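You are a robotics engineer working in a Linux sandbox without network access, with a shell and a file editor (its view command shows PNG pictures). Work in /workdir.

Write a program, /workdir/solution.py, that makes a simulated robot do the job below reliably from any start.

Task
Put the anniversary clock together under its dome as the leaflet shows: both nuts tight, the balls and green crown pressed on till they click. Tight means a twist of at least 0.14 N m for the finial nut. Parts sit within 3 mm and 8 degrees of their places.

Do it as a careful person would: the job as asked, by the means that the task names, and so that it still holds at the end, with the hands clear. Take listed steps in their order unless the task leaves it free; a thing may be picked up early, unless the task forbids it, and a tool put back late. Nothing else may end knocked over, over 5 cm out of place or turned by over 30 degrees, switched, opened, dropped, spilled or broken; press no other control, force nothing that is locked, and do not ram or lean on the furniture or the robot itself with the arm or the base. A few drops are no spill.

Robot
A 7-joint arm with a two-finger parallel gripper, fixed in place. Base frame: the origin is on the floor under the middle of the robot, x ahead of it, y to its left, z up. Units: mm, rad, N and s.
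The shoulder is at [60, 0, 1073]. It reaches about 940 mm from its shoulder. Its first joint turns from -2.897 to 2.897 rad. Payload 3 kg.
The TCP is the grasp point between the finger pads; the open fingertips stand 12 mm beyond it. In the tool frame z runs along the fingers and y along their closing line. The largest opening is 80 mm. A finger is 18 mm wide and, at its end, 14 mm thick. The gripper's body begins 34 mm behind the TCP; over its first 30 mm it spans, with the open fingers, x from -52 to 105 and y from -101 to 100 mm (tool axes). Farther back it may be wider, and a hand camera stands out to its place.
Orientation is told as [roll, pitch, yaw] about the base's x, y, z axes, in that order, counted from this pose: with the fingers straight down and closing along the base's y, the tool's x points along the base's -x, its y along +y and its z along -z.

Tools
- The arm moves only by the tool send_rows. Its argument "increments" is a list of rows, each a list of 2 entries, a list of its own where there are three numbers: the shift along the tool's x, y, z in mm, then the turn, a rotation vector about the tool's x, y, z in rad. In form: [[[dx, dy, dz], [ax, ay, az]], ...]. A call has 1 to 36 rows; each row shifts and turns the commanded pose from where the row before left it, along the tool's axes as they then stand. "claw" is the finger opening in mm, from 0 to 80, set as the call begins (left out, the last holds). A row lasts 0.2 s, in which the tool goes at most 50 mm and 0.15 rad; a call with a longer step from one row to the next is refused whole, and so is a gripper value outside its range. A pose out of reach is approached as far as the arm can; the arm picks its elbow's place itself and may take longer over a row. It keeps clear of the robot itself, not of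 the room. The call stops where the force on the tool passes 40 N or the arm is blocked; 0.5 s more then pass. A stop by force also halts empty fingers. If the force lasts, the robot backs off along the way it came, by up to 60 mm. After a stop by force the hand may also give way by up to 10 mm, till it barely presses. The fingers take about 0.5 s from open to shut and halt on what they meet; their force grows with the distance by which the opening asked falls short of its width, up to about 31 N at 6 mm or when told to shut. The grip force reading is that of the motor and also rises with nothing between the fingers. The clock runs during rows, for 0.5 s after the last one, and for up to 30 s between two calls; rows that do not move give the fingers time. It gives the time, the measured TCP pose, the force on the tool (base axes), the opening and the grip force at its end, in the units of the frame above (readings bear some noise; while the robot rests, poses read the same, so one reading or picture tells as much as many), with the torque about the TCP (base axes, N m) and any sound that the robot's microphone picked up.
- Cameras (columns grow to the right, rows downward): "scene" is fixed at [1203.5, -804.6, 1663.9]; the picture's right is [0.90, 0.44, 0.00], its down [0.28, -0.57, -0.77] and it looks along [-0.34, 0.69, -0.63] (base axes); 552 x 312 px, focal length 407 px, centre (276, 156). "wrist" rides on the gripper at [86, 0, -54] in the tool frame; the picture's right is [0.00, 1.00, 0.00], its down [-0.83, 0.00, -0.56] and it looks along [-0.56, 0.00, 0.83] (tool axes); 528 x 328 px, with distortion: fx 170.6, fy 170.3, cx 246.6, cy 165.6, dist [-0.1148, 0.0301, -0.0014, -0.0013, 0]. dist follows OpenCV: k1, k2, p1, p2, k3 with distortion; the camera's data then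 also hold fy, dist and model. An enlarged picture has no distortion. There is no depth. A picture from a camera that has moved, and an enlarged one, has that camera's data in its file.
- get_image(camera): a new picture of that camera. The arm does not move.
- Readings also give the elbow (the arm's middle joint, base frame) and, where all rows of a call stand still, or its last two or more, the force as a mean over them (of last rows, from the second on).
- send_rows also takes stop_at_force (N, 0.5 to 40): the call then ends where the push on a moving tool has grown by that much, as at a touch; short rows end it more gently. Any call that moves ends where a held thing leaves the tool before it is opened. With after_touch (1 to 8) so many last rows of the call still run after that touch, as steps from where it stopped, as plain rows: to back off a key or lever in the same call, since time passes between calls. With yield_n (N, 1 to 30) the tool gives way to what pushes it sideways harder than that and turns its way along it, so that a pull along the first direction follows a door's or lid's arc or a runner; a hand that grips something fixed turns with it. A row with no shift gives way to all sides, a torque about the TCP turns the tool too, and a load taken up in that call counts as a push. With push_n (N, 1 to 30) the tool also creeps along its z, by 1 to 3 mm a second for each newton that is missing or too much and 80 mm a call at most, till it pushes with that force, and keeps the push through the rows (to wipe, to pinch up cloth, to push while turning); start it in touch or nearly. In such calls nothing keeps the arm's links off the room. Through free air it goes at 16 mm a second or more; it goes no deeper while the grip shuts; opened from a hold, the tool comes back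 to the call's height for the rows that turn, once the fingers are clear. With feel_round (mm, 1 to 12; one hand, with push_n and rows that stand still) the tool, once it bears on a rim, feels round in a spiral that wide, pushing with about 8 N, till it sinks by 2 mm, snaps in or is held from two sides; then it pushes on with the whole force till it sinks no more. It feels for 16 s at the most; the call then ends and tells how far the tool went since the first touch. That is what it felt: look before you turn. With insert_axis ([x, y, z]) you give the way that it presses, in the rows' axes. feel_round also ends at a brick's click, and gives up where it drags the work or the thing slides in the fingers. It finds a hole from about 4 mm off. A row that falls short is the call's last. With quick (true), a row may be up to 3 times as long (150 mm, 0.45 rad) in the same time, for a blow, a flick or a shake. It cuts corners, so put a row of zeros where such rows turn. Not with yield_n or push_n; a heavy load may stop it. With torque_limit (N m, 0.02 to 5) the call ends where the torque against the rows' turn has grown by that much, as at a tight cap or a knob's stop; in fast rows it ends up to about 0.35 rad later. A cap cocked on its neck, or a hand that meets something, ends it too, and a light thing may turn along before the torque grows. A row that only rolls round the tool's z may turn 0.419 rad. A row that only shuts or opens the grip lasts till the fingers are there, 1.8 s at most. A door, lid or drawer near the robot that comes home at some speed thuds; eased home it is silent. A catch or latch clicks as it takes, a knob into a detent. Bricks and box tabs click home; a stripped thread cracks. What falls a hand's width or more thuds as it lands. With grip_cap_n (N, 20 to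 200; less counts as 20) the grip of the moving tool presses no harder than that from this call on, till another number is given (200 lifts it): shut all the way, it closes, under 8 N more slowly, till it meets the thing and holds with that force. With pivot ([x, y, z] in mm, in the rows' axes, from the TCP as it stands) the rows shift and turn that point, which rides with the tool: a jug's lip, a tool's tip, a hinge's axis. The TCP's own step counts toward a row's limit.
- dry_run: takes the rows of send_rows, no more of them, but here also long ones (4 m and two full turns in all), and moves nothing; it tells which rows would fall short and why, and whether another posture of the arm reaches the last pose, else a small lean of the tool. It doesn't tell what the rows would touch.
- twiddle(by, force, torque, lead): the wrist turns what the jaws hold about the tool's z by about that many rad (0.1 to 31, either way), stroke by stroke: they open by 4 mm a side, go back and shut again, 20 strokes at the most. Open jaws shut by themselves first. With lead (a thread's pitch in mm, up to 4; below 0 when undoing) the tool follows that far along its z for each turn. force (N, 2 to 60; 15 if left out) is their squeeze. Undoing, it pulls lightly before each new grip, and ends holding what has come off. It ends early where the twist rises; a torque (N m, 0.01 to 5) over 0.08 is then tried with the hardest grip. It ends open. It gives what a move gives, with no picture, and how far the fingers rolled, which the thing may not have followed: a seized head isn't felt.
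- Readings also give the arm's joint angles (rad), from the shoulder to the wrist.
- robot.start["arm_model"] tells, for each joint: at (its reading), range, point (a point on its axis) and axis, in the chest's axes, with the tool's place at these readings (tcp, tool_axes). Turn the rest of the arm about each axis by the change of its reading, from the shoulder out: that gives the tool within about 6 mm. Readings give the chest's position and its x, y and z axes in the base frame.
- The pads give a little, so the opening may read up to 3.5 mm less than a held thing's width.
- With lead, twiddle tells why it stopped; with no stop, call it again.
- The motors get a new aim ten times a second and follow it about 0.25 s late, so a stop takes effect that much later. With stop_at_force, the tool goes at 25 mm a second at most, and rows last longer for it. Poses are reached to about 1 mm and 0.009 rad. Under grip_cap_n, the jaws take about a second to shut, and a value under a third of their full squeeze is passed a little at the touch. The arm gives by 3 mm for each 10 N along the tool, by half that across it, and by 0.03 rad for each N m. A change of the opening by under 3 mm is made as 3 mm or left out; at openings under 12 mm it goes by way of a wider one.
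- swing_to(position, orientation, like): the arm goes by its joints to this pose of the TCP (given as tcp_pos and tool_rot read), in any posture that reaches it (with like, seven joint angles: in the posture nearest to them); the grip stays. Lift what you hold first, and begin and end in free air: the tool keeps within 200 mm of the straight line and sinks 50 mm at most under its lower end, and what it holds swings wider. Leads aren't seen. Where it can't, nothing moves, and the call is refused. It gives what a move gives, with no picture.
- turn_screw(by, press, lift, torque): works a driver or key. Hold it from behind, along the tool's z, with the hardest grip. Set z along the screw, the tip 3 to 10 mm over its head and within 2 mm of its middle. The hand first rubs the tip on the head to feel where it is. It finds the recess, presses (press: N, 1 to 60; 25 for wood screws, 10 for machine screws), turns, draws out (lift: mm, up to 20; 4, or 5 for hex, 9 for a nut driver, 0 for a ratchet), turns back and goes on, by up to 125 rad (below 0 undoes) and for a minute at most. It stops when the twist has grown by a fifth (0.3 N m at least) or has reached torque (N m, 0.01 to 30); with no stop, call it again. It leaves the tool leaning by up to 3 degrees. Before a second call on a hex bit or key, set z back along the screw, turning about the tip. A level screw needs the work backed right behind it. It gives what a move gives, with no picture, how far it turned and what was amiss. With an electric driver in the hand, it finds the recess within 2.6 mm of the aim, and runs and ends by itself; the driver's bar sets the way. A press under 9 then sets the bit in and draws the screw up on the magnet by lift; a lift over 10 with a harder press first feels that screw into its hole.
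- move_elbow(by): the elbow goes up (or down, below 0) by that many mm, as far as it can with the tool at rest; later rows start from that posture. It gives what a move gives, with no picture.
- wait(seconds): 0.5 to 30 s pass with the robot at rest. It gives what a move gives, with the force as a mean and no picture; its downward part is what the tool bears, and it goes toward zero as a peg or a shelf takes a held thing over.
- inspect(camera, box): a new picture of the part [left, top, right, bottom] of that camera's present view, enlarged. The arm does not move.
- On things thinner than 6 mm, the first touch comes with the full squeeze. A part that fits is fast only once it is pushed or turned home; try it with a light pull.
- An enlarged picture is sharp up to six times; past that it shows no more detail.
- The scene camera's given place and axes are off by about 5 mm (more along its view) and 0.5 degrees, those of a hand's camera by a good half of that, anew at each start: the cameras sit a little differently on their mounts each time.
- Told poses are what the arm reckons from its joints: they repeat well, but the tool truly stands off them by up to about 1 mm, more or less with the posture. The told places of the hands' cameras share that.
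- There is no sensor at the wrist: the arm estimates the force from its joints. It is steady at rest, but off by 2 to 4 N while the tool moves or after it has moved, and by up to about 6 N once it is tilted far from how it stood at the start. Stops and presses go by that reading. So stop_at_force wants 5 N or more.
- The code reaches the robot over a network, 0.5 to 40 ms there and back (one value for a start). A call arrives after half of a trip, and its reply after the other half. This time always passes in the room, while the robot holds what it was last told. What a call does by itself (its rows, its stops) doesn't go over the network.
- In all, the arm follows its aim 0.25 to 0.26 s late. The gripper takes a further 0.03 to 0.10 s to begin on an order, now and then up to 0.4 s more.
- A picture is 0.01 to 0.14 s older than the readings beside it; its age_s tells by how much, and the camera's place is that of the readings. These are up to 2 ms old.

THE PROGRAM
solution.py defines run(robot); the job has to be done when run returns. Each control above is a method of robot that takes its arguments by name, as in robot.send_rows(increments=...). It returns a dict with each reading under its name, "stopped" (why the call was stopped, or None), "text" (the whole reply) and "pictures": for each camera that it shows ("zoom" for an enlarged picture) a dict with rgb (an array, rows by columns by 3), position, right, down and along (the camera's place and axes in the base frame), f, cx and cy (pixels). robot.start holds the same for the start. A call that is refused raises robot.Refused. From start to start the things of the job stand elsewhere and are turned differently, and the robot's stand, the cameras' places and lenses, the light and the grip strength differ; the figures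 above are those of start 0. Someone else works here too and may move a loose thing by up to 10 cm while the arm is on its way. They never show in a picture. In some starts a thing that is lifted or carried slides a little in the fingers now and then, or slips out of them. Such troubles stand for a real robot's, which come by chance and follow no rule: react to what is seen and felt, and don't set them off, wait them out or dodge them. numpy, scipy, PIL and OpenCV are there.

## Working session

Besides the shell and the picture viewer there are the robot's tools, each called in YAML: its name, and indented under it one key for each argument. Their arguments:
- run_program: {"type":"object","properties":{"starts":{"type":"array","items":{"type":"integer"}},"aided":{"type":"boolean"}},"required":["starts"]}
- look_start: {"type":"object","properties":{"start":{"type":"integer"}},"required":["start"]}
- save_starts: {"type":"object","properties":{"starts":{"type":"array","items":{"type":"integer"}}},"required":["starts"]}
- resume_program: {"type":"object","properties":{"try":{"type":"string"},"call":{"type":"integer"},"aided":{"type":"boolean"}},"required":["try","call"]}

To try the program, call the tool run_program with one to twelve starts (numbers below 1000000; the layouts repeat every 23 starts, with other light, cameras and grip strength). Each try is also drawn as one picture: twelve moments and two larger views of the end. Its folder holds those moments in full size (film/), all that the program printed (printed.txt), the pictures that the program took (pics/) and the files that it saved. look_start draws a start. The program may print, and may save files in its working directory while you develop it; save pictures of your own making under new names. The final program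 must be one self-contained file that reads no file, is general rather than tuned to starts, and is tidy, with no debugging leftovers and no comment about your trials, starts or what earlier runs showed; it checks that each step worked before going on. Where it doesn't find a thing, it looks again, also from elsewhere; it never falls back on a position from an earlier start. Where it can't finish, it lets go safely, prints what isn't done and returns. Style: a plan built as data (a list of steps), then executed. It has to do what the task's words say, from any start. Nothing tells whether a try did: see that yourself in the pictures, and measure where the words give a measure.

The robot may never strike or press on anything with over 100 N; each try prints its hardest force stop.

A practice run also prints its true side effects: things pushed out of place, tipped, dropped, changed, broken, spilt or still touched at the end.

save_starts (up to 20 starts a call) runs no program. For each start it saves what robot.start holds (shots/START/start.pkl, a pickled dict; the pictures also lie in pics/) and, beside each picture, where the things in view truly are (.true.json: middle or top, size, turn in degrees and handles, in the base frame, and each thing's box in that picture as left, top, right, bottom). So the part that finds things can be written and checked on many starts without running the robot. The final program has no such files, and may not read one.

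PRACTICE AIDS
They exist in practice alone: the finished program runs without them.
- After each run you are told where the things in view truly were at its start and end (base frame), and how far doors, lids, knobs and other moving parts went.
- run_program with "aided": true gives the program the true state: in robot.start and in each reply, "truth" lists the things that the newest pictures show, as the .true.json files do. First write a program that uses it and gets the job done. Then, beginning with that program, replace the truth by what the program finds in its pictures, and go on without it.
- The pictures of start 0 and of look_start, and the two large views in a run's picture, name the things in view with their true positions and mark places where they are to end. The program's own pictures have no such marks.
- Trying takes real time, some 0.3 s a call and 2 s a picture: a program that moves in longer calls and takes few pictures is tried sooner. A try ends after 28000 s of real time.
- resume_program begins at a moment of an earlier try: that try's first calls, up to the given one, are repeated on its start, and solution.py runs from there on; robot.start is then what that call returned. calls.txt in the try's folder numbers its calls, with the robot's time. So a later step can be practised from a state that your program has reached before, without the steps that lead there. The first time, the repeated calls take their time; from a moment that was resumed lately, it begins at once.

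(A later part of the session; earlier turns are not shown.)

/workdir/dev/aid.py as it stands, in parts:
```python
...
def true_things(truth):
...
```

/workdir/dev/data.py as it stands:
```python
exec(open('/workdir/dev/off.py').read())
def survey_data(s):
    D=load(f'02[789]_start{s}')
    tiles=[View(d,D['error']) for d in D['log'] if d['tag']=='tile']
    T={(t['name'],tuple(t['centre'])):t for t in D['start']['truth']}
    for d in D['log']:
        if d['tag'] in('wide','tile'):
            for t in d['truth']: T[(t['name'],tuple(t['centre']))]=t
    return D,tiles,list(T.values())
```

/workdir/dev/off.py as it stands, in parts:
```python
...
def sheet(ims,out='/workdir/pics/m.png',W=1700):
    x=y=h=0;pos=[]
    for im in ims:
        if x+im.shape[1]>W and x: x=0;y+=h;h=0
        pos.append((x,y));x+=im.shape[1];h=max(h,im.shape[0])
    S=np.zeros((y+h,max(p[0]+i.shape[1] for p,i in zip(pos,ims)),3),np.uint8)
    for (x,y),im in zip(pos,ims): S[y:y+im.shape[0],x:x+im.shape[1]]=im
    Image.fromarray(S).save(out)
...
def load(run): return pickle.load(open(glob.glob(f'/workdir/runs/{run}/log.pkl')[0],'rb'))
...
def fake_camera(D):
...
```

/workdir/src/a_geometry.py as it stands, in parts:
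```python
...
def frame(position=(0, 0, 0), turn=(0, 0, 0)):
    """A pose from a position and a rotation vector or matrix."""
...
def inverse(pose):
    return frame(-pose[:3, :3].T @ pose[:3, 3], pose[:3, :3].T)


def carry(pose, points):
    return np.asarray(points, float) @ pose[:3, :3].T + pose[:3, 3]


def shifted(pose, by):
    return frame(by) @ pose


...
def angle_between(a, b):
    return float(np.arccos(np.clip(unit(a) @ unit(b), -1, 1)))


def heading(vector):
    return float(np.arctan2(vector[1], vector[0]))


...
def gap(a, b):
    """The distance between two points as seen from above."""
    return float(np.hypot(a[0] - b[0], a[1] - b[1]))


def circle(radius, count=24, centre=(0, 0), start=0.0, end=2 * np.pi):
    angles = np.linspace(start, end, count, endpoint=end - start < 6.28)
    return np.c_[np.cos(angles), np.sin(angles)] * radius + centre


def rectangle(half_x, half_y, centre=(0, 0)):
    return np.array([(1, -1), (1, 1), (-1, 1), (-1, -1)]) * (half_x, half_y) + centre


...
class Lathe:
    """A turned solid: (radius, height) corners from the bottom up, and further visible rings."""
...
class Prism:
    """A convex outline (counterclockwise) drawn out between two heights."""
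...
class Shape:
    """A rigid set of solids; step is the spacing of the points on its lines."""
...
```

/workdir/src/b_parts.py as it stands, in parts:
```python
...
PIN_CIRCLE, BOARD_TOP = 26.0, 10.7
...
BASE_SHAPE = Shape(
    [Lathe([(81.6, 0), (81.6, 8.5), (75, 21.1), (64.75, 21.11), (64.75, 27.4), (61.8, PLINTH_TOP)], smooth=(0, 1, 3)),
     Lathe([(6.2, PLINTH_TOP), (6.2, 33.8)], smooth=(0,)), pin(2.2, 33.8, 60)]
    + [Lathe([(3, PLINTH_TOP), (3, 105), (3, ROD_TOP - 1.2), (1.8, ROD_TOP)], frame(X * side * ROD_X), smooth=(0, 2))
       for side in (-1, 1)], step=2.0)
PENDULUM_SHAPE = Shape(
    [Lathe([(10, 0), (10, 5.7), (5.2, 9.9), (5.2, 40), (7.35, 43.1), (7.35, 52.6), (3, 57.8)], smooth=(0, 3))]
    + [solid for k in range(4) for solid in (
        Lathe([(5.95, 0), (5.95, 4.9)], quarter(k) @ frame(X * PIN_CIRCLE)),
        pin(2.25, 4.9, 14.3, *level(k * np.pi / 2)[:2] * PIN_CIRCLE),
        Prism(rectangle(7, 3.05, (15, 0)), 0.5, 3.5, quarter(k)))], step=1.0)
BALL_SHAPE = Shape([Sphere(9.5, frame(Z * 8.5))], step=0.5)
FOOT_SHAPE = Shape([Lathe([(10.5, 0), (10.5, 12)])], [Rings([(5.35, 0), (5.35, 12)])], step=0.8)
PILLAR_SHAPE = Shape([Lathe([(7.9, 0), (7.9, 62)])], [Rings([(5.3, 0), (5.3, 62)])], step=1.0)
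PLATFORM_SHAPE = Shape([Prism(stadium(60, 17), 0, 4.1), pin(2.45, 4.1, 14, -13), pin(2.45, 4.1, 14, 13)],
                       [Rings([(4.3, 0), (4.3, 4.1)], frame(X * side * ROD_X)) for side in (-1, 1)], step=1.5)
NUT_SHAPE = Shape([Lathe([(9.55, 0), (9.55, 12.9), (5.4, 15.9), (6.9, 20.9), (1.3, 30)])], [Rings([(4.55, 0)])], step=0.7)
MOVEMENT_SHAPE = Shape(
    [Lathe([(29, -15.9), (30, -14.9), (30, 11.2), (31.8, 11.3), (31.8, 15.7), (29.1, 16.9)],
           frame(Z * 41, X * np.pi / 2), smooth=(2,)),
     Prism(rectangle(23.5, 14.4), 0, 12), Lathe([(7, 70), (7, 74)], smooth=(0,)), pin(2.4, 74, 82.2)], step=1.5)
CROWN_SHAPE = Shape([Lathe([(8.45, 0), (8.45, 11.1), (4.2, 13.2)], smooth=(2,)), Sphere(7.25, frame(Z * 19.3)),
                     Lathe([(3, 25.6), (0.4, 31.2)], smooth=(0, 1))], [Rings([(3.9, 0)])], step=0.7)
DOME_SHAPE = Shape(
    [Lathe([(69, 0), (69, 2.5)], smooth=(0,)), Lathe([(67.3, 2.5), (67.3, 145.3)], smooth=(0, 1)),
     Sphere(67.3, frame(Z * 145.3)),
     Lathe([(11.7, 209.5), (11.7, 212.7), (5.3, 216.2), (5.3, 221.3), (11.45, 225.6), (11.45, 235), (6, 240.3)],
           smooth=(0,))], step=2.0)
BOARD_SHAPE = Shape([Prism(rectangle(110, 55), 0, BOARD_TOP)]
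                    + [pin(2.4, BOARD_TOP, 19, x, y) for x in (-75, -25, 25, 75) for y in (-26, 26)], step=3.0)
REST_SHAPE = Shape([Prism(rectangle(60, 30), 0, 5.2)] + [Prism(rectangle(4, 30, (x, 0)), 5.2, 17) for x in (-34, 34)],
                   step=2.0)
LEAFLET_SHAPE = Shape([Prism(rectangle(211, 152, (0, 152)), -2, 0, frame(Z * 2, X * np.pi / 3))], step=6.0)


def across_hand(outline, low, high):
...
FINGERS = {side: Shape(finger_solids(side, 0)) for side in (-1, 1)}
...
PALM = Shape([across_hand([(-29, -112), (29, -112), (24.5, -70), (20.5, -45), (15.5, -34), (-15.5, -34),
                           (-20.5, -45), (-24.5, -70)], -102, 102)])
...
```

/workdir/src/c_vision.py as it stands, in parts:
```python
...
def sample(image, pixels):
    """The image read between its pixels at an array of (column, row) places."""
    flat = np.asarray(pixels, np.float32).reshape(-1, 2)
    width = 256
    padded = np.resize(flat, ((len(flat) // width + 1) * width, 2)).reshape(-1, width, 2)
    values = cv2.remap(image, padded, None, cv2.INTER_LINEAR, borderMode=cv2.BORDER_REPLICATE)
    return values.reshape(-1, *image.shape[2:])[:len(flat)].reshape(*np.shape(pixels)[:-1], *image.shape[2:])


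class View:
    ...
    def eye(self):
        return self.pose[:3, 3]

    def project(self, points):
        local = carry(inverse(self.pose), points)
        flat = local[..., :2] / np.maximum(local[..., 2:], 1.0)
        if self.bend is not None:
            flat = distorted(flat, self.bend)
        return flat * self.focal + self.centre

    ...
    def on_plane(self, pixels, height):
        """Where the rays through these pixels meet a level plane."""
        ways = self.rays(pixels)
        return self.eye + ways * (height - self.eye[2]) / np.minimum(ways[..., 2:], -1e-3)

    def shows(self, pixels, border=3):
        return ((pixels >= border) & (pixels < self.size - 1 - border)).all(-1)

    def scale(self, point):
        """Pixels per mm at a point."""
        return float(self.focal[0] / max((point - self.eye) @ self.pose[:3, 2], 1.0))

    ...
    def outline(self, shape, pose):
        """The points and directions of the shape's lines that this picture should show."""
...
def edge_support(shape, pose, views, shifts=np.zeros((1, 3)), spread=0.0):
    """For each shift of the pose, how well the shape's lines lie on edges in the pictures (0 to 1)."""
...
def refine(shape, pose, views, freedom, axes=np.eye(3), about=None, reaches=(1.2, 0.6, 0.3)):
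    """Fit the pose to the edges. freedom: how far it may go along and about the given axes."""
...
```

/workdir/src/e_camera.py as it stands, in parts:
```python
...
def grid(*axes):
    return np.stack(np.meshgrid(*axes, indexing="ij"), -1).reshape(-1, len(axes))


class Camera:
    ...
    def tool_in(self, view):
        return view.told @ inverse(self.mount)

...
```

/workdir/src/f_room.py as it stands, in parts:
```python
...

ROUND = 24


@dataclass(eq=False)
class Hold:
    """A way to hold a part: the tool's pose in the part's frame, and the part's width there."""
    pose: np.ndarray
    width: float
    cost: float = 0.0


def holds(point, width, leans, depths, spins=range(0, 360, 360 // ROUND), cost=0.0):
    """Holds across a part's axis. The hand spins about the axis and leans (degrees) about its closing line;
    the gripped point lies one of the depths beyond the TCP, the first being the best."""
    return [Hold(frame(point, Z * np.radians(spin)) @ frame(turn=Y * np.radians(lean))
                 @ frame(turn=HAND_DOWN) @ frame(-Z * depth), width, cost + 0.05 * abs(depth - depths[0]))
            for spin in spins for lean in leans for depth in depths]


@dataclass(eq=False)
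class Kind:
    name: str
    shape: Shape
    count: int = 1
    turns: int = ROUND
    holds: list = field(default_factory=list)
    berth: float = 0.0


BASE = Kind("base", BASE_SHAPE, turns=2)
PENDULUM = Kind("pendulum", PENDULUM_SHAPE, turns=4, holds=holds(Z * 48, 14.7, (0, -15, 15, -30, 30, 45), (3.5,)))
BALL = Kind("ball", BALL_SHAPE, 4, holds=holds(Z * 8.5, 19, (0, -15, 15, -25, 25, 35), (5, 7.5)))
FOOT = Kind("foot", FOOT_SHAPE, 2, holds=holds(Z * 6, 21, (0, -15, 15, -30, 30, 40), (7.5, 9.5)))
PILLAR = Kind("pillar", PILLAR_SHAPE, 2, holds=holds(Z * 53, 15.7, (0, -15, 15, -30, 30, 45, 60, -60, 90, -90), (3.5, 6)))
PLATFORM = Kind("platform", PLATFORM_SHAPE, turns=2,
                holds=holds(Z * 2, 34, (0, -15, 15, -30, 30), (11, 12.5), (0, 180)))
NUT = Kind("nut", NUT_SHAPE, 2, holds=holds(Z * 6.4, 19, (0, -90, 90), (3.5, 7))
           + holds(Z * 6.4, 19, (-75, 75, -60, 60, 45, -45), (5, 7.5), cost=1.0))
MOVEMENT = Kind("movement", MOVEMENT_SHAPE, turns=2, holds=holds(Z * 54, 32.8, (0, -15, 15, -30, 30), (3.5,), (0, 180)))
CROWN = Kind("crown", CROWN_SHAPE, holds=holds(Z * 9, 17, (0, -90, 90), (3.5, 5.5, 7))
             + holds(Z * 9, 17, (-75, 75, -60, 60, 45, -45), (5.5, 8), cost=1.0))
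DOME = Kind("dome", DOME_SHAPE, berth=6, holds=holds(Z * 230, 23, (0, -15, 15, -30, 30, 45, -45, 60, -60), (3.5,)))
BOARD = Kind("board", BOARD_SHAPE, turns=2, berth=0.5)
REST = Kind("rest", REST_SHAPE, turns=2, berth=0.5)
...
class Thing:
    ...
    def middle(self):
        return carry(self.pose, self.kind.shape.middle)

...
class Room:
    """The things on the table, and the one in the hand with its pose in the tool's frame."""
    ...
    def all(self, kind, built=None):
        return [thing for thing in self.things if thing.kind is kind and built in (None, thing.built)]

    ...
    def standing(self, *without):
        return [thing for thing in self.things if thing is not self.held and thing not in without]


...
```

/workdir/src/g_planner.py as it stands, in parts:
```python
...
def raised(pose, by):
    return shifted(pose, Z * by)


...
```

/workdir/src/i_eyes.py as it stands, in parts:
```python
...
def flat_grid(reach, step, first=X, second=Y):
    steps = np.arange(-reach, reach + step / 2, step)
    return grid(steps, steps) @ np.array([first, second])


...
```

View /workdir/pics/m.png

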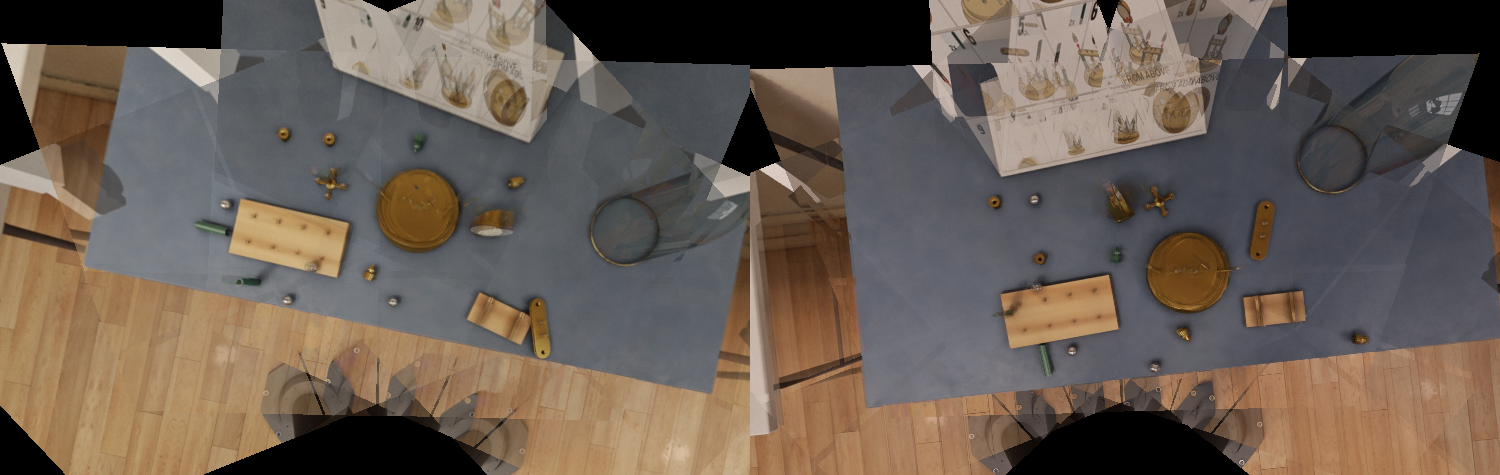

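```bash
cd /workdir; python3 - <<'E'
import re
p='src/f_room.py';s=open(p).read()
old=s[s.index('@dataclass(eq=False)\nclass Kind'):s.index('@dataclass(eq=False)\nclass Thing')]
new='''@dataclass(eq=False)
class Kind:
    """turns: in how many equal steps about its axis it looks the same; rests: the turns in which it can lie."""
    name: str
    shape: Shape
    colour: str = "brass"
    count: int = 1
    turns: int = ROUND
    rests: tuple = (UPRIGHT,)
    holds: list = field(default_factory=list)
    berth: float = 0.0


BASE = Kind("base", BASE_SHAPE, turns=2)
PENDULUM = Kind("pendulum", PENDULUM_SHAPE, turns=4,
                holds=holds(Z * 48, 14.7, (0, -15, 15, -30, 30, 45), (3.5,)))
BALL = Kind("ball", BALL_SHAPE, "pale", 4, holds=holds(Z * 8.5, 19, (0, -15, 15, -25, 25, 35), (5, 7.5)))
FOOT = Kind("foot", FOOT_SHAPE, count=2, rests=(UPRIGHT, LYING),
            holds=holds(Z * 6, 21, (0, -15, 15, -30, 30, 40), (7.5, 9.5)))
PILLAR = Kind("pillar", PILLAR_SHAPE, "green", 2, rests=(UPRIGHT, LYING),
              holds=holds(Z * 53, 15.7, (0, -15, 15, -30, 30, 45, 60, -60, 90, -90), (3.5, 6)))
PLATFORM = Kind("platform", PLATFORM_SHAPE, turns=2,
                holds=holds(Z * 2, 34, (0, -15, 15, -30, 30), (11, 12.5), (0, 180)))
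NUT = Kind("nut", NUT_SHAPE, count=2, rests=(UPRIGHT, LYING),
           holds=holds(Z * 6.4, 19, (0, -90, 90), (3.5, 7))
           + holds(Z * 6.4, 19, (-75, 75, -60, 60, 45, -45), (5, 7.5), cost=1.0))
MOVEMENT = Kind("movement", MOVEMENT_SHAPE, turns=2,
                holds=holds(Z * 54, 32.8, (0, -15, 15, -30, 30), (3.5,), (0, 180)))
CROWN = Kind("crown", CROWN_SHAPE, "green", rests=(UPRIGHT, frame(turn=Y * np.radians(97))),
             holds=holds(Z * 9, 17, (0, -90, 90), (3.5, 5.5, 7))
             + holds(Z * 9, 17, (-75, 75, -60, 60, 45, -45), (5.5, 8), cost=1.0))
DOME = Kind("dome", DOME_SHAPE, "glass", berth=6,
            holds=holds(Z * 230, 23, (0, -15, 15, -30, 30, 45, -45, 60, -60), (3.5,)))
BOARD = Kind("board", BOARD_SHAPE, "wood", turns=2, berth=0.5)
REST = Kind("rest", REST_SHAPE, "wood", turns=2, berth=0.5)
LEAFLET = Kind("leaflet", LEAFLET_SHAPE, "pale", turns=1, berth=10)
COLUMN = Kind("robot's own column", Shape([Lathe([(100, -333), (100, 70)])], step=10.0), berth=10)


'''
s=s.replace(old,new).replace('ROUND = 24\n','ROUND = 24\nUPRIGHT, LYING = np.eye(4), frame(turn=Y * np.pi / 2)\n')
open(p,'w').write(s)
E
cat > src/h_chart.py <<'E'


# ---------------------------------------------------------------------------
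# Finding things on the table by their colours
# ---------------------------------------------------------------------------

# Each colour's tones (light, warm, green) beside the table's, and their spread.
COLOURS = {"table": ((-0.1, 0.0, 0.0), (0.3, 0.06, 0.04)),
           "pale": ((0.3, 0.27, 0.03), (0.5, 0.12, 0.04)),
           "wood": ((0.3, 0.69, 0.12), (0.25, 0.13, 0.04)),
           "brass": ((-0.3, 1.05, 0.3), (0.4, 0.3, 0.12)),
           "green": ((-0.45, 0.05, 0.35), (0.4, 0.15, 0.13))}


def table_tones(views):
    tones = np.concatenate([view.tones[::8, ::8].reshape(-1, 3) for view in views])
    return np.median(tones[tones[:, 1] < np.percentile(tones[:, 1], 15) + 0.1], axis=0)


def colour_shares(view, reference):
    """For each colour, how likely each pixel is to show it."""
    tones = cv2.GaussianBlur(view.tones, (0, 0), 1.0) - reference.astype(np.float32)
    likely = {name: (1 + (((tones - np.float32(mean)) / np.float32(spread)) ** 2).sum(2) / 4) ** -3.5 / np.prod(spread)
              for name, (mean, spread) in COLOURS.items()}
    total = sum(likely.values())
    shares = {name: np.float32(value / total) for name, value in likely.items()}
    return dict(shares, glass=1 - shares["table"])


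def resting(shape, turn, floor=0.0):
    """The shape so turned, with its middle over the origin and its lowest point on the floor."""
    pose = turn @ frame(-shape.middle)
    return raised(pose, floor - carry(pose, np.concatenate(shape.hulls))[:, 2].min())


class Chart:
    """Level maps, at any height, of the colours that some enlarged pictures show round a point of the table."""

    CELL = 3.0

    def __init__(self, views, reference, low, high):
        self.views, self.origin = views, np.asarray(low, float)
        self.size = tuple(int(span / self.CELL) + 1 for span in (high - self.origin)[:2])
        self.shares = [colour_shares(view, reference) for view in views]
        self.clear = [np.ones(view.rgb.shape[:2], np.float32) for view in views]
        for view, clear in zip(views, self.clear):
            for shape, pose in view.screens:
                self.blank(view, clear, shape, pose)

    @staticmethod
    def blank(view, clear, shape, pose):
        for hull in shape.hulls:
            corners = cv2.convexHull(np.int32(np.clip(view.project(carry(pose, hull)), -2e4, 2e4)))
            cv2.fillConvexPoly(clear, corners, 0.0)
            cv2.polylines(clear, [corners], True, 0.0, 5)

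    def cover(self, thing):
        """Leave a known thing out of the maps."""
        for view, clear in zip(self.views, self.clear):
            view.screens.append((thing.kind.shape, thing.pose))
            self.blank(view, clear, thing.kind.shape, thing.pose)

    def layer(self, colour, height):
        """For each cell at this height, the share of the pictures in which it has the colour."""
        total = np.zeros((*self.size[::-1], 2), np.float32)
        for view, shares, clear in zip(self.views, self.shares, self.clear):
            lens = np.array([[view.focal[0], 0, view.centre[0]], [0, view.focal[1], view.centre[1]], [0, 0, 1]])
            cells = np.c_[X * self.CELL, Y * self.CELL, self.origin + Z * height - view.eye]
            total += cv2.warpPerspective(cv2.merge([shares[colour] * clear, clear]), lens @ view.pose[:3, :3].T @ cells,
                                         self.size, flags=cv2.INTER_LINEAR | cv2.WARP_INVERSE_MAP)
        return total[..., 0] / np.maximum(total[..., 1], 0.5)

    def stencil(self, kind, pose, height):
        """Weights that are positive in the shape's section at this height, and negative in a band round it."""
        cells = int(kind.shape.radius / self.CELL) + 5
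        steps = np.arange(-cells, cells + 1) * self.CELL
        outside = kind.shape.outside(pose, grid(steps, steps, [height])).reshape(len(steps), -1).T
        if kind is DOME:
            outside = np.abs(outside + 1) - 2
        inner, band = outside < (5 if kind is LEAFLET else 0), (outside > 3) & (outside < 10)
        if kind is LEAFLET:
            band = (outside > 5) & (outside < 20)
        return np.float32(inner / max(inner.sum(), 1) - band / max(band.sum(), 1))

    def sites(self, kind, count):
        """The likeliest places for a thing of this kind: (how well its colour fits, pose)."""
        layer = functools.cache(lambda height: self.layer(kind.colour, height))
        poses, maps = [], []
        for rest in kind.rests:
            turns = kind.turns if rest is UPRIGHT else 1
            steps = 1 if turns == ROUND or kind is BASE else int(np.clip(kind.shape.radius / 2, 8, 48) / turns * 2)
            for yaw in np.arange(steps) * 2 * np.pi / (turns * steps):
                poses.append(resting(kind.shape, frame(turn=Z * yaw) @ rest))
                top = Thing(kind, poses[-1]).corners[:, 2].max()
                heights = [2] if kind in (DOME, LEAFLET, REST, PLATFORM) else [8] if top < 25 or kind is BASE else [3, 0.4 * top, 0.8 * top]
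                maps.append(np.mean([cv2.filter2D(layer(round(height)), -1, self.stencil(kind, poses[-1], height),
                                                  borderType=cv2.BORDER_CONSTANT) for height in heights], axis=0))
        best, which, found = np.max(maps, axis=0), np.argmax(maps, axis=0), []
        for _ in range(count):
            row, column = np.unravel_index(np.argmax(best), best.shape)
            found.append((best[row, column], shifted(poses[which[row, column]],
                                                     self.origin + np.array([column, row, 0]) * self.CELL)))
            cv2.circle(best, (int(column), int(row)), int(max(0.6 * kind.shape.radius, 14) / self.CELL), -1.0, -1)
        return found
E
cat > dev/d1.py <<'E'
exec(open('/workdir/dev/data.py').read())
import time
def prep(s):
    D,tiles,T=survey_data(s);cam=fake_camera(D)
    for v in tiles:
        tool=cam.tool_in(v);v.screens=[(PALM,tool)]+[(f,tool@frame(Y*side*40)) for side,f in FINGERS.items()]
    return D,tiles,true_things(T),T
def chart_of(tiles):
    P=np.concatenate([v.on_plane([(0,0),(528,0),(0,328),(528,328)],740) for v in tiles])
    lo=np.maximum(P.min(0),(-1000,-1100,740));hi=np.minimum(P.max(0),(1150,1100,740))
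    return Chart(tiles,table_tones(tiles),lo,hi)
if __name__=='__main__':
  for s in map(int,sys.argv[1:]):
    D,tiles,TT,T=prep(s);t0=time.time();c=chart_of(tiles);out=[]
    for k in (LEAFLET,BASE,BOARD,REST,DOME,MOVEMENT,PLATFORM,PENDULUM,PILLAR,CROWN,NUT,FOOT,BALL):
        S=c.sites(k,k.count+3);tr=[t for t in TT if t.kind is k]
        def d(p): 
            e=min([gap(carry(p,k.shape.middle),t.middle) for t in tr]+[999]);return f'({e:.0f})' if e<25 else ''
        out.append(k.name[:4]+' '+' '.join(f'{sc*100:.0f}{d(p)}' for sc,p in S))
        if k in (BASE,MOVEMENT,PLATFORM,PENDULUM,PILLAR): [c.cover(t) for t in tr]
        if k is LEAFLET: c.cover(tr[0] if tr else Thing(k,S[0][1]))
    print(s,c.size,round(time.time()-t0,1),' | '.join(out))
E
python3 dev/d1.py 46 47 48 49 50 51
```

```text
46 (461, 644) 7.3 leaf 40 40 35 34 | base 91(1) 23 23 20 | boar 96(3) 50 50 49 | rest 84 64 63 63 | dome 56 55 55 55 | move 55(3) 26 26 25 | plat 88(2) 72 49 48 | pend 58(1) 45 34 33 | pill 68(3) 67(3) 50(21) 44 44(23) | crow 90(3) 70(10) 43(13) 42(10) | nut 83(3) 78(1) 73 70 65 | foot 91 87(2) 87 82(1) 56 | ball 87 80(3) 79(2) 78(5) 73(4) 61 58
47 (717, 428) 7.0 leaf 50 44 39 38 | base 92(2) 24 23 22 | boar 94(3) 50 50 49 | rest 79(3) 63 60 52 | dome 54 53 52 52 | move 55 46 41 37(2) | plat 88(4) 70 53 52 | pend 55(2) 41 39 36 | pill 67(2) 63(1) 61 52 49 | crow 88(1) 71 69(14) 65 | nut 83(2) 74 72 70(3) 67 | foot 89(1) 88(3) 86 77 65 | ball 80(3) 79(1) 75(1) 68 65 59 58
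48 (484, 611) 7.8 leaf 45 39 39 35 | base 93(0) 24 24 22 | boar 94(1) 51 51 49 | rest 84(1) 64 63 61 | dome 54 51 49 49 | move 43 40 38 36(12) | plat 87(2) 64 53 51 | pend 62(0) 47 38 37 | pill 68(1) 50(19) 43 41 36(20) | crow 85(1) 63(13) 52(13) 41(11) | nut 87(1) 76 73(1) 72 70 | foot 90(1) 88(1) 87 69 65 | ball 86 80(2) 78(3) 78(2) 76 76(1) 65
49 (554, 568) 7.9 leaf 46 42 36 34 | base 90(2) 31 28 20 | boar 95 52 51 51 | rest 87 63 61 58 | dome 56 52 46 46 | move 44(9) 43 38 24 | plat 86(3) 48 47 36 | pend 50(0) 34 31 31 | pill 87(0) 71(1) 59(19) 58(21) 55 | crow 89(4) 77 73 64 | nut 75 72 71(1) 68 63 | foot 90(2) 89(1) 79 66 41 | ball 81(2) 78(2) 75(2) 73 60(5) 58 58
50 (572, 524) 7.6 leaf 56 49 41 40 | base 91(2) 29 23 22 | boar 96 54 51 48 | rest 63 62 59 56 | dome 55 52 52 47 | move 45(12) 32 29(16) 28 | plat 63(8) 39 37 33 | pend 64(0) 40 37 32 | pill 70(3) 50 49(21) 49 48 | crow 94(5) 63(18) 57 54 | nut 86(2) 77(1) 74 72 65 | foot 90 86(1) 85(3) 76 49 | ball 79(2) 77(2) 64(0) 61(2) 60 59 59
51 (456, 734) 10.5 leaf 47(14) 43 34 34 | base 92(2) 21 19 19 | boar 95(2) 50 49 48 | rest 88 75 67 66 | dome 56 55 54 53 | move 55(6) 36 32 29 | plat 90(0) 51 50 29 | pend 50(2) 38 36 34 | pill 69(1) 56(2) 52 49 49(18) | crow 87(1) 68(13) 52 52 | nut 83(3) 72 71(1) 65 64(12) | foot 90(1) 89 83(3) 79 65 | ball 84(3) 78(1) 76(3) 73(1) 67 67 63
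```

```bash
cd /workdir; python3 - <<'E'
p='src/h_chart.py';s=open(p).read()
s=s[:s.index('    def stencil(')]
s=s.replace('return dict(shares, glass=1 - shares["table"])','return dict(shares, any=1 - shares["table"])')
s+='''    def stencil(self, kind, pose, height):
        """Weights that are positive in the shape's section at this height, and negative in a band round it."""
        cells = int(kind.shape.radius / self.CELL) + 5
        steps = np.arange(-cells, cells + 1) * self.CELL
        points = grid(steps, steps, [height])
        if kind is DOME:
            outside = np.abs(np.hypot(*points.T[:2]) - DOME_SHAPE.high[0] + 1) - 2
        elif kind is LEAFLET:
            outside = LEAFLET_FOOT.outside(pose, points)
        else:
            outside = kind.shape.outside(pose, points)
        inner, band = outside < 0, (outside > 3) & (outside < 10)
        return np.float32(inner / max(inner.sum(), 1) - band / max(band.sum(), 1)).reshape(len(steps), -1).T

    def sites(self, kind):
        """The likeliest places for things of this kind, each as how well its colour fits and the poses worth a try."""
        layer = functools.cache(lambda height: self.layer(kind.colour, height))
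        choices, maps = [], []
        for rest in kind.rests:
            for poses in yaw_groups(kind, rest):
                pose = poses[len(poses) // 2]
                top = Thing(kind, pose).corners[:, 2].max()
                heights = kind.sections or ([8] if top < 25 else [3, round(0.4 * top), round(0.8 * top)])
                maps.append(np.mean([cv2.filter2D(layer(height), -1, self.stencil(kind, pose, height),
                                                  borderType=cv2.BORDER_CONSTANT) for height in heights], axis=0))
                choices.append(poses)
        maps = np.array(maps)
        best, found = maps.max(0), []
        while len(found) < kind.count + 4 and best.max() > 0.75 * (found[kind.count - 1][0] if len(found) >= kind.count else 0.3):
            row, column = np.unravel_index(np.argmax(best), best.shape)
            place = self.origin + np.array([column, row, 0]) * self.CELL
            fits = maps[:, max(row - 1, 0):row + 2, max(column - 1, 0):column + 2].max((1, 2))
            found.append((best[row, column], [shifted(pose, place) for poses, fit in zip(choices, fits)
                                              if fit > 0.8 * fits.max() for pose in poses]))
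            cv2.circle(best, (int(column), int(row)), int(max(0.8 * kind.shape.radius, 15) / self.CELL), -1.0, -1)
        return found

    def views_of(self, point, count=3):
        """The nearest pictures that show a point, one from each viewpoint."""
        chosen = {}
        for view, clear in zip(self.views, self.clear):
            pixel = view.project(point)
            inset = min(*pixel, *(view.size - pixel))
            key = tuple(np.round(view.eye / 20))
            if inset > chosen.get(key, (0, None))[0] and sample(clear, pixel) > 0.5:
                chosen[key] = inset, view
        return sorted((view for _, view in chosen.values()), key=lambda view: -view.scale(point))[:count]


def yaw_groups(kind, rest):
    """A resting thing's poses at all its different headings, in groups that look much alike from afar."""
    turns = kind.turns if rest is UPRIGHT else 1
    if turns == ROUND:
        return [[resting(kind.shape, rest)]]
    reach = np.linalg.norm(Thing(kind, resting(kind.shape, rest)).corners[:, :2], axis=1).max()
    groups = 1 if kind is BASE else int(np.clip(reach / 2, 12, 60) / turns + 0.5)
    steps = groups * int(np.ceil(2 * np.pi * max(reach, 15) / (5 * turns * groups)))
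    return np.reshape([resting(kind.shape, frame(turn=Z * 2 * np.pi * k / (turns * steps)) @ rest)
                       for k in range(steps)], (groups, -1, 4, 4))


def props_under(kind, point, things):
    """The board or the rest, where a part at this point may lie on it."""
    return [thing for thing in things if thing.kind in (BOARD, REST) and kind.holds and kind is not DOME
            and thing.kind.shape.outside(thing.pose, np.array([[*point[:2], thing.pose[2, 3] + 2]]), 99)[0] < 0.7 * kind.shape.radius]


def identify(kind, poses, views, props):
    """The pose, near one of the given ones or on a prop above it, that suits the edges best, and how well."""
    shape = kind.shape
    lifts = [0] + [BOARD_TOP if prop.kind is BOARD else REST_SHAPE.high[2] for prop in props]
    loose = 1.0 * (bool(props) and kind is PLATFORM)
    shifts = np.concatenate([flat_grid(7.5, 1.5) + Z * lift for lift in (np.arange(0, 20, 3.0) if loose else lifts)])
    support = np.array([edge_support(shape, pose, views, shifts, 1.0) for pose in poses])
    tries = []
    for row in np.argsort(-support.max(1))[:3]:
        pose = shifted(poses[row], shifts[np.argmax(support[row])])
        spin = 0.1 * (kind.turns < ROUND or pose[2, 2] < 0.9)
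        tries.append(refine(shape, pose, views, [3, 3, 1 + 3 * loose, 0.2 * loose, 0.2 * loose, spin],
                            reaches=(4.0, 2.0, 1.0, 0.6)[1 - int(loose or kind is LEAFLET):]))
    return max(((edge_support(shape, pose, views)[0], pose) for pose in tries), key=lambda pair: pair[0])


def overlap(first, second):
    """Whether two things would stand in one another."""
    small, large = sorted((first, second), key=lambda thing: thing.kind.shape.radius)
    skin = carry(small.pose, small.kind.shape.skin)
    return (np.linalg.norm(small.middle - large.middle) < 10
            or (large.kind.shape.outside(large.pose, skin) < -1).mean() > 0.15)


SEARCH_ROUNDS = ((LEAFLET, BASE, BOARD, DOME), (REST, MOVEMENT), (PLATFORM, PENDULUM, PILLAR), (CROWN, NUT, FOOT, BALL))
LEAST_SUPPORT = 0.3


def search(chart, room):
    """Add to the room what is missing in it and shows in the chart, large things first."""
    covered = set()
    for kinds in SEARCH_ROUNDS:
        for thing in room.standing(*covered):
            covered.add(thing)
            if thing.kind not in (BOARD, REST, DOME):
                chart.cover(thing)
        found = []
        for kind in kinds:
            for fit, poses in chart.sites(kind) if len(room.all(kind)) < kind.count else ():
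                point = carry(poses[0], kind.shape.middle)
                point[2] = min(point[2], room.table + 30)
                support, pose = identify(kind, poses, chart.views_of(point), props_under(kind, point, room.things))
                found.append((support + 0.5 * fit, support, Thing(kind, pose)))
        chart.found = getattr(chart, "found", []) + found
        for _, support, thing in sorted(found, key=lambda entry: -entry[0]):
            if (support > LEAST_SUPPORT and len(room.all(thing.kind)) < thing.kind.count
                    and not any(overlap(thing, other) for other in room.standing())):
                room.things.append(thing)
'''
open(p,'w').write(s)
p='src/f_room.py';s=open(p).read()
s=s.replace('''    berth: float = 0.0


BASE = Kind("base", BASE_SHAPE, turns=2)''','''    berth: float = 0.0
    sections: tuple = ()


BASE = Kind("base", BASE_SHAPE, turns=2, sections=(8,))''')
s=s.replace('PLATFORM_SHAPE, turns=2,','PLATFORM_SHAPE, turns=2, sections=(3,),').replace('MOVEMENT_SHAPE, turns=2,','MOVEMENT_SHAPE, "any", turns=2, sections=(6, 30, 55),')
s=s.replace('"glass", berth=6,','"any", berth=6, sections=(2,),').replace('REST_SHAPE, "wood", turns=2, berth=0.5','REST_SHAPE, "wood", turns=2, berth=0.5, sections=(4,)').replace('turns=1, berth=10','turns=1, berth=10, sections=(4,)')
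open(p,'w').write(s)
p='src/b_parts.py';s=open(p).read()
s=s.replace('''frame(Z * 2, X * np.pi / 3))], step=6.0)
''','''frame(Z * 2, X * np.pi / 3))], step=6.0)
LEAFLET_FOOT = Shape([Prism(rectangle(211, 15, (0, 15)), -20, 20)])
''')
open(p,'w').write(s)
E
cat > dev/d2.py <<'E'
__name__='x';exec(open('/workdir/dev/d1.py').read())
for s in map(int,sys.argv[1:]):
    D,tiles,TT,T=prep(s);t0=time.time();c=chart_of(tiles);room=Room();search(c,room);out=[]
    for k in (LEAFLET,BASE,BOARD,REST,DOME,MOVEMENT,PLATFORM,PENDULUM,PILLAR,CROWN,NUT,FOOT,BALL):
        tr=[t for t in TT if t.kind is k];o=[]
        for sc,sup,th in sorted([f for f in c.found if f[2].kind is k],key=lambda f:-f[0])[:k.count+1]:
            e=min([(np.linalg.norm(th.middle-t.middle),np.degrees(angle_between(th.pose[:3,2],t.pose[:3,2]) if k not in(BALL,FOOT,PILLAR,PLATFORM) else abs(th.tilt-t.tilt)*(k is not BALL))) for t in tr]+[(999,0)])
            acc=th in room.things
            bad=acc and tr and (e[0]>3.5 or e[1]>12)
            o.append(('' if acc else '~')+f'{sup*100:.0f}'+(f'!!({e[0]:.0f},{e[1]:.0f})' if bad else '' if acc or e[0]>15 else f'({e[0]:.0f})'))
        out.append(k.name[:4]+' '+' '.join(o)+(' MISSING' if len(room.all(k))<k.count else ''))
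    print(s,s%23,round(time.time()-t0),' | '.join(out),flush=True)
    pickle.dump([(t.kind.name,t.pose) for t in room.things],open(f'/tmp/found{s}.pkl','wb'))
E
export OMP_NUM_THREADS=1; python3 dev/d2.py 46 47 48 > /tmp/a & python3 dev/d2.py 49 50 51 >/tmp/b; wait; cat /tmp/a /tmp/b
```

```text
Traceback (most recent call last):
  File "/workdir/dev/d2.py", line 3, in <module>
    D,tiles,TT,T=prep(s);t0=time.time();c=chart_of(tiles);room=Room();search(c,room);out=[]
                                                                      ~~~~~~^^^^^^^^
  File "<string>", line 181, in search
  File "<string>", line 117, in views_of
  File "<string>", line 16, in sample
TypeError: reshape() takes exactly 1 argument (0 given)
Traceback (most recent call last):
  File "/workdir/dev/d2.py", line 3, in <module>
    D,tiles,TT,T=prep(s);t0=time.time();c=chart_of(tiles);room=Room();search(c,room);out=[]
                                                                      ~~~~~~^^^^^^^^
  File "<string>", line 181, in search
  File "<string>", line 117, in views_of
  File "<string>", line 16, in sample
TypeError: reshape() takes exactly 1 argument (0 given)
```

```bash
cd /workdir; sed -i 's/\.reshape(\*np.shape(pixels)\[:-1\], \*image.shape\[2:\])/.reshape(np.shape(pixels)[:-1] + image.shape[2:])/' src/c_vision.py; export OMP_NUM_THREADS=1; python3 dev/d2.py 46 47 48 > /tmp/a & python3 dev/d2.py 49 50 51 >/tmp/b; wait; cat /tmp/a /tmp/b
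```

```text
46 0 31 leaf 85 ~85 | base 69 | boar 65 | rest 76 ~39 | dome 78 | move 61 ~30 | plat 81 ~47 | pend 49 ~10 | pill 78 73 | crow 41 | nut ~55 ~52 45 | foot 86 75 ~47 | ball 70 66 65 55 ~52
47 1 29 leaf ~14 ~0 MISSING | base 78 | boar 69 | rest 66 ~31 | dome 85 | move 57 ~42 | plat 81 ~56 | pend 48 | pill 85 81 ~53 | crow 46 ~45 | nut ~61 59!!(298,90) 53!!(4,1) | foot 84 84 ~55 | ball 68 59 60!!(4,0) 36!!(336,0) ~38
48 2 38 leaf 99!!(646,0) ~89 | base 78 | boar 72 | rest 83 ~30 | dome 86 | move 70 ~36 | plat 87 ~51 | pend 60 ~21 | pill 85 39!!(32,90) ~37 | crow 53 | nut ~64 50 49 | foot 86 83 ~53 | ball 77 69!!(864,0) 72 67!!(4,0) ~65(2)
49 3 34 leaf ~22 ~0 MISSING | base 74 | boar 61 | rest 78 | dome 87 | move 41!!(7,0) ~27 | plat 79 | pend 47 ~10 | pill 82 72 | crow 43 | nut 50 ~39 ~41 | foot 75 72 ~48 | ball 65 64 59 51 ~29
50 4 32 leaf 58 ~10 | base 77 | boar 66 | rest 41!!(27,0) ~35 | dome 91 | move 70 ~28 | plat 84 | pend 50 | pill 81 77 ~71 | crow 52 | nut ~59 54!!(191,90) 46 | foot 83 83 ~47 | ball 63 66 56 63 ~48
51 5 34 leaf 95!!(20,0) ~0 | base 81 | boar 65 | rest 82 ~30 | dome 83 | move 63 ~34 | plat 83 | pend 51 | pill 79 75 ~57 | crow 53 | nut ~56 ~56 48 | foot 86 79 ~53 | ball 64 66 65 62 ~50
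```

```bash
cd /workdir; cat > dev/d3.py <<'E'
__name__='x';exec(open('/workdir/dev/d1.py').read())
ims=[]
kinds=[k for k in (LEAFLET,BASE,BOARD,REST,DOME,MOVEMENT,PLATFORM,PENDULUM,PILLAR,CROWN,NUT,FOOT,BALL) if k.name in sys.argv[1].split(',')]
for s in map(int,sys.argv[2:]):
    D,tiles,TT,T=prep(s);c=chart_of(tiles);room=Room();search(c,room)
    for sc,sup,th in sorted([f for f in c.found if f[2].kind in kinds],key=lambda f:(f[2].kind.name,-f[0])):
        V=c.views_of(th.middle,2);r=th.kind.shape.radius+8;row=[]
        for v in V:
            px=v.project(th.middle);h=r*v.scale(th.middle);k=60/h
            im=cv2.warpAffine(v.rgb,np.array([[k,0,60-k*px[0]],[0,k,60-k*px[1]]]),(120,120),flags=cv2.INTER_CUBIC)
            im=(255*(im/255.)**.7).astype(np.uint8)
            for u,w in (v.project(v.outline(th.kind.shape,th.pose)[0])-px)*k+60: cv2.circle(im,(int(u),int(w)),0,(255,0,255))
            row.append(im)
        im=np.concatenate((row+[np.zeros((120,120,3),np.uint8)]*2)[:2],0)
        cv2.putText(im,f'{s} {th.kind.name[:4]} {sup*100:.0f} {(sc-sup)*200:.0f}'+'*'*(th in room.things),(0,10),0,.38,(255,255,0));ims.append(im)
sheet(ims)
E
python3 dev/d3.py nut,ball,crown 47 48
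```

```text
(no output)
```

View /workdir/pics/m.png

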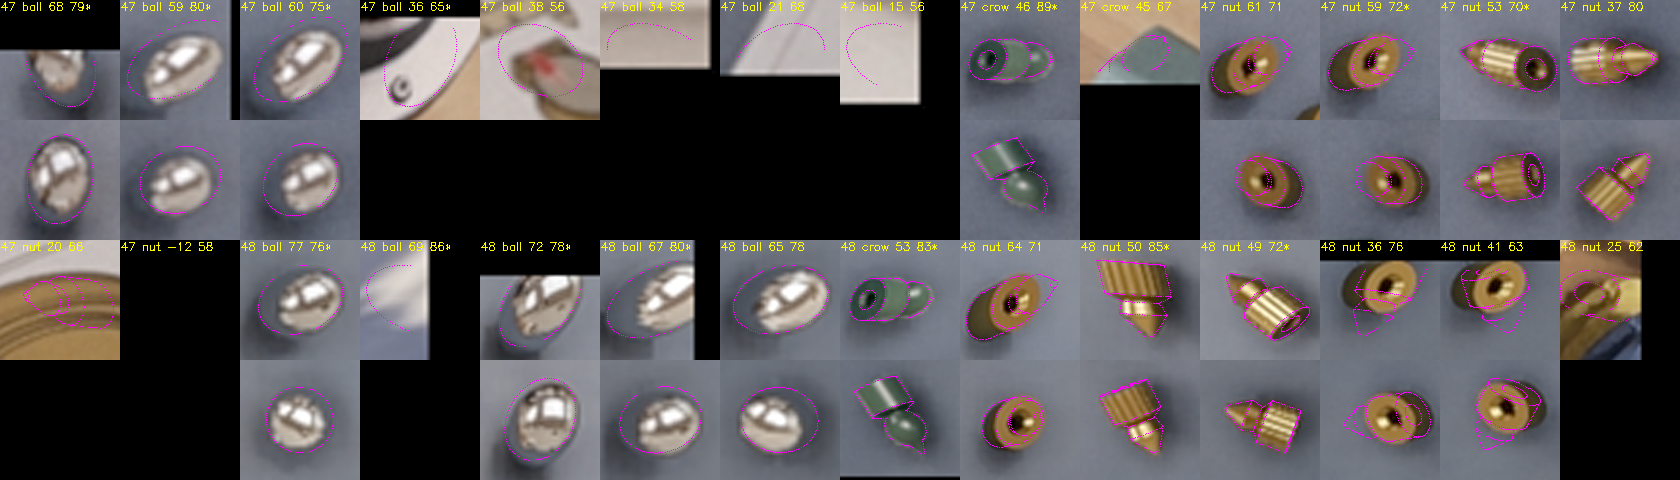

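```bash
cd /workdir; python3 - <<'E'
p='src/h_chart.py';s=open(p).read()
s=s.replace('return dict(shares, any=1 - shares["table"])','return dict(shares, any=1 - shares["table"], ground=shares["table"] + shares["wood"])')
s=s.replace('''"""Weights that are positive in the shape's section at this height, and negative in a band round it."""''','''"""Weights for the cells in the shape's section at this height, and for those in a band round it."""''')
s=s.replace('''        inner, band = outside < 0, (outside > 3) & (outside < 10)
        return np.float32(inner / max(inner.sum(), 1) - band / max(band.sum(), 1)).reshape(len(steps), -1).T
''','''        return [np.float32(zone / max(zone.sum(), 1)).reshape(len(steps), -1).T
                for zone in (outside < 0, (outside > 3) & (outside < 10))]
''')
s=s.replace('''        layer = functools.cache(lambda height: self.layer(kind.colour, height))
''','''        colours = kind.colour, "ground" if kind.holds and kind.colour != "any" else "table"
        layer = functools.cache(self.layer)
''')
s=s.replace('''                maps.append(np.mean([cv2.filter2D(layer(height), -1, self.stencil(kind, pose, height),
                                                  borderType=cv2.BORDER_CONSTANT) for height in heights], axis=0))
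''','''                maps.append(sum(cv2.filter2D(layer(colour, height), -1, weights, borderType=cv2.BORDER_CONSTANT)
                                for height in heights
                                for colour, weights in zip(colours, self.stencil(kind, pose, height))) / len(heights) - 1)
''')
s=s.replace("else 0.3):","else 0.1):")
s=s.replace('''    return (np.linalg.norm(small.middle - large.middle) < 10
''','''    return (gap(small.middle, large.middle) < 12 and large.kind not in (BOARD, REST) and small.kind is not REST
''')
s=s.replace('''                support, pose = identify(kind, poses, chart.views_of(point), props_under(kind, point, room.things))
                found.append((support + 0.5 * fit, support, Thing(kind, pose)))''','''                views = chart.views_of(point)
                support, pose = identify(kind, poses, views, props_under(kind, point, room.things))
                found.append((support * min(len(views), 2) / 2 + fit, support, Thing(kind, pose)))''')
open(p,'w').write(s)
p='src/f_room.py';s=open(p).read()
s=s.replace('"any", turns=2, sections=(6, 30, 55)','"any", turns=1, sections=(6, 30, 55)')
open(p,'w').write(s)
E
sed -i 's/(sc-sup)\*200/sc*100/' dev/d3.py
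export OMP_NUM_THREADS=1; python3 dev/d3.py leaflet,rest,movement 47 49 50 & python3 - <<'E'
exec(open('/workdir/dev/data.py').read())
for s in range(46,69):
    D=load(f'02[789]_start{s}');T=D['truth']
    g=lambda n:[t for t in T if t['name']==n]
    b,m,l=g('clock base')[0],g('clock movement')[0],g('clock leaflet')
    print(s%23,'az',round(np.degrees(heading(np.array(b['centre'])-(60,0,0)))),'base',b['yaw'],'mov',m['yaw'],'leaf',l and l[0]['yaw'],end=' | ')
E
wait
```

```text
0 az 22 base 122.0 mov 69.0 leaf [] | 1 az 64 base 0.0 mov -156.0 leaf [] | 2 az 21 base -50.0 mov -49.0 leaf -46.0 | 3 az 49 base -47.0 mov -37.0 leaf [] | 4 az 40 base -48.0 mov 48.0 leaf [] | 5 az 21 base 85.0 mov 60.0 leaf -88.0 | 6 az 56 base -70.0 mov -32.0 leaf [] | 7 az 55 base -138.0 mov -83.0 leaf [] | 8 az 71 base 91.0 mov -168.0 leaf [] | 9 az 41 base -52.0 mov -101.0 leaf [] | 10 az 51 base -132.0 mov 36.0 leaf [] | 11 az 49 base -59.0 mov 77.0 leaf [] | 12 az 20 base 34.0 mov 49.0 leaf [] | 13 az -24 base -179.0 mov -52.0 leaf [] | 14 az 26 base -49.0 mov 61.0 leaf -39.0 | 15 az 28 base -90.0 mov -27.0 leaf [] | 16 az 54 base -86.0 mov -135.0 leaf [] | 17 az 51 base 160.0 mov 43.0 leaf [] | 18 az -35 base -85.0 mov 178.0 leaf [] | 19 az 45 base -43.0 mov 134.0 leaf [] | 20 az 37 base 149.0 mov -65.0 leaf [] | 21 az 13 base 28.0 mov 78.0 leaf [] | 22 az 23 base -45.0 mov -12.0 leaf [] | 
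```

View /workdir/pics/m.png

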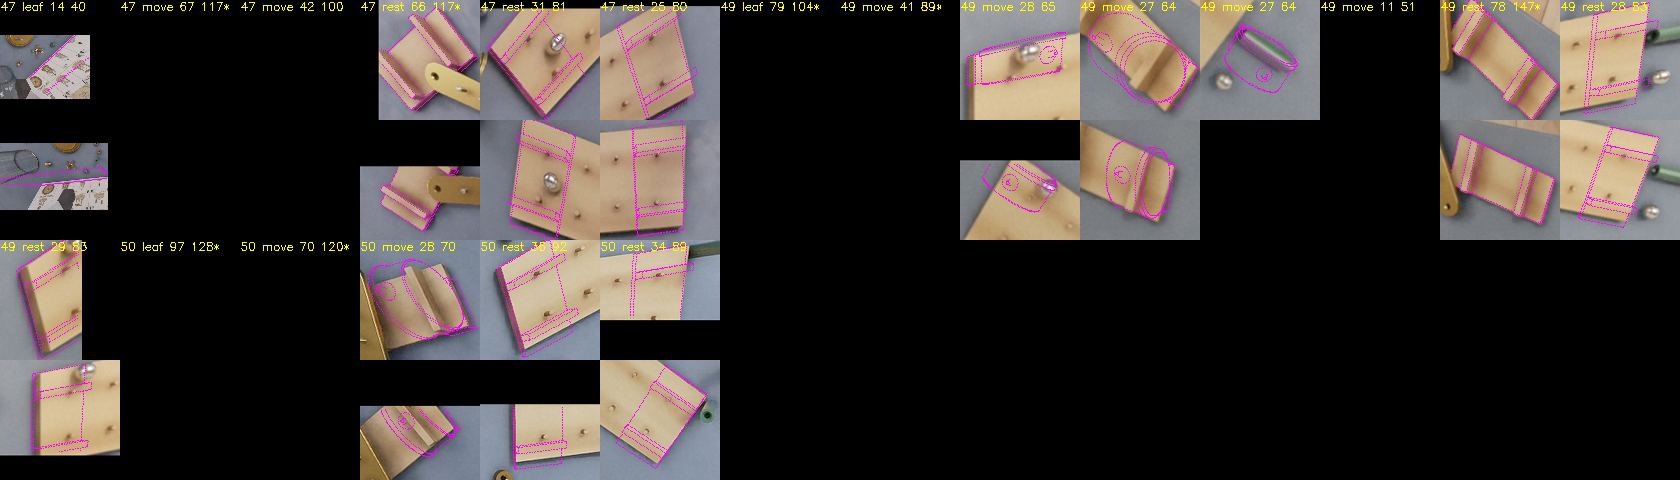

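```bash
cd /workdir; python3 - <<'E'
p='src/h_chart.py';s=open(p).read()
a=s.index('    def views_of(');b=s.index('def yaw_groups')
s=s[:a]+'''    def views_of(self, thing):
        """The pictures that show most of a thing, and how many whole pictures of it they come to."""
        points = carry(thing.pose, thing.kind.shape.skin[::7])
        shares = np.array([(view.shows(view.project(points)) * sample(clear, view.project(points))).mean()
                           for view, clear in zip(self.views, self.clear)])
        order = np.argsort(-shares * [view.scale(thing.middle) ** 0.3 for view in self.views])
        order = order[(np.cumsum(shares[order]) < 3.2) & (shares[order] > 0.3 * shares.max())]
        return [self.views[index] for index in order], shares[order].sum()


'''+s[b:]
s=s.replace('''                point = carry(poses[0], kind.shape.middle)
                point[2] = min(point[2], room.table + 30)
                views = chart.views_of(point)
                support, pose = identify(kind, poses, views, props_under(kind, point, room.things))
                found.append((support * min(len(views), 2) / 2 + fit, support, Thing(kind, pose)))''','''                guess = Thing(kind, poses[0])
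                views, sightings = chart.views_of(guess)
                support, pose = identify(kind, poses, views, props_under(guess, room.standing()))
                found.append((support * min(sightings, 2) / 2 + fit, support, Thing(kind, pose)))''')
a=s.index('def props_under(');b=s.index('def identify')
s=s[:a]+'''def props_under(part, things):
    """The board or the rest, where the part may lie on it."""
    return [prop for prop in things if prop.kind in (BOARD, REST) and part.kind.holds and part.kind is not DOME
            and prop.kind.shape.outside(prop.pose, np.array([[*part.middle[:2], prop.pose[2, 3] + 2]]), 99)[0]
            < part.kind.shape.radius + 3]


'''+s[b:]
s=s.replace('''            outside = LEAFLET_FOOT.outside(pose, points)
''','''            along, behind, _ = carry(inverse(pose), points).T
            outside = np.where(behind < 15, np.maximum(np.abs(along) - LEAFLET_SHAPE.high[0], -behind), np.inf)
''')
open(p,'w').write(s)
p='src/b_parts.py';s=open(p).read()
s=s.replace('''LEAFLET_FOOT = Shape([Prism(rectangle(211, 15, (0, 15)), -20, 20)])
''','')
open(p,'w').write(s)
p='src/f_room.py';s=open(p).read()
s=s.replace('REST_SHAPE, "wood"','REST_SHAPE, "any"')
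open(p,'w').write(s)
E
export OMP_NUM_THREADS=1; python3 dev/d2.py $(seq 46 2 68) > /tmp/a & python3 dev/d2.py $(seq 47 2 68) >/tmp/b; wait; sort /tmp/a /tmp/b
```

```text
Still running in the background as job /tmp/bash_jobs.1000/ba1e02fc059f (pid 4238).
```

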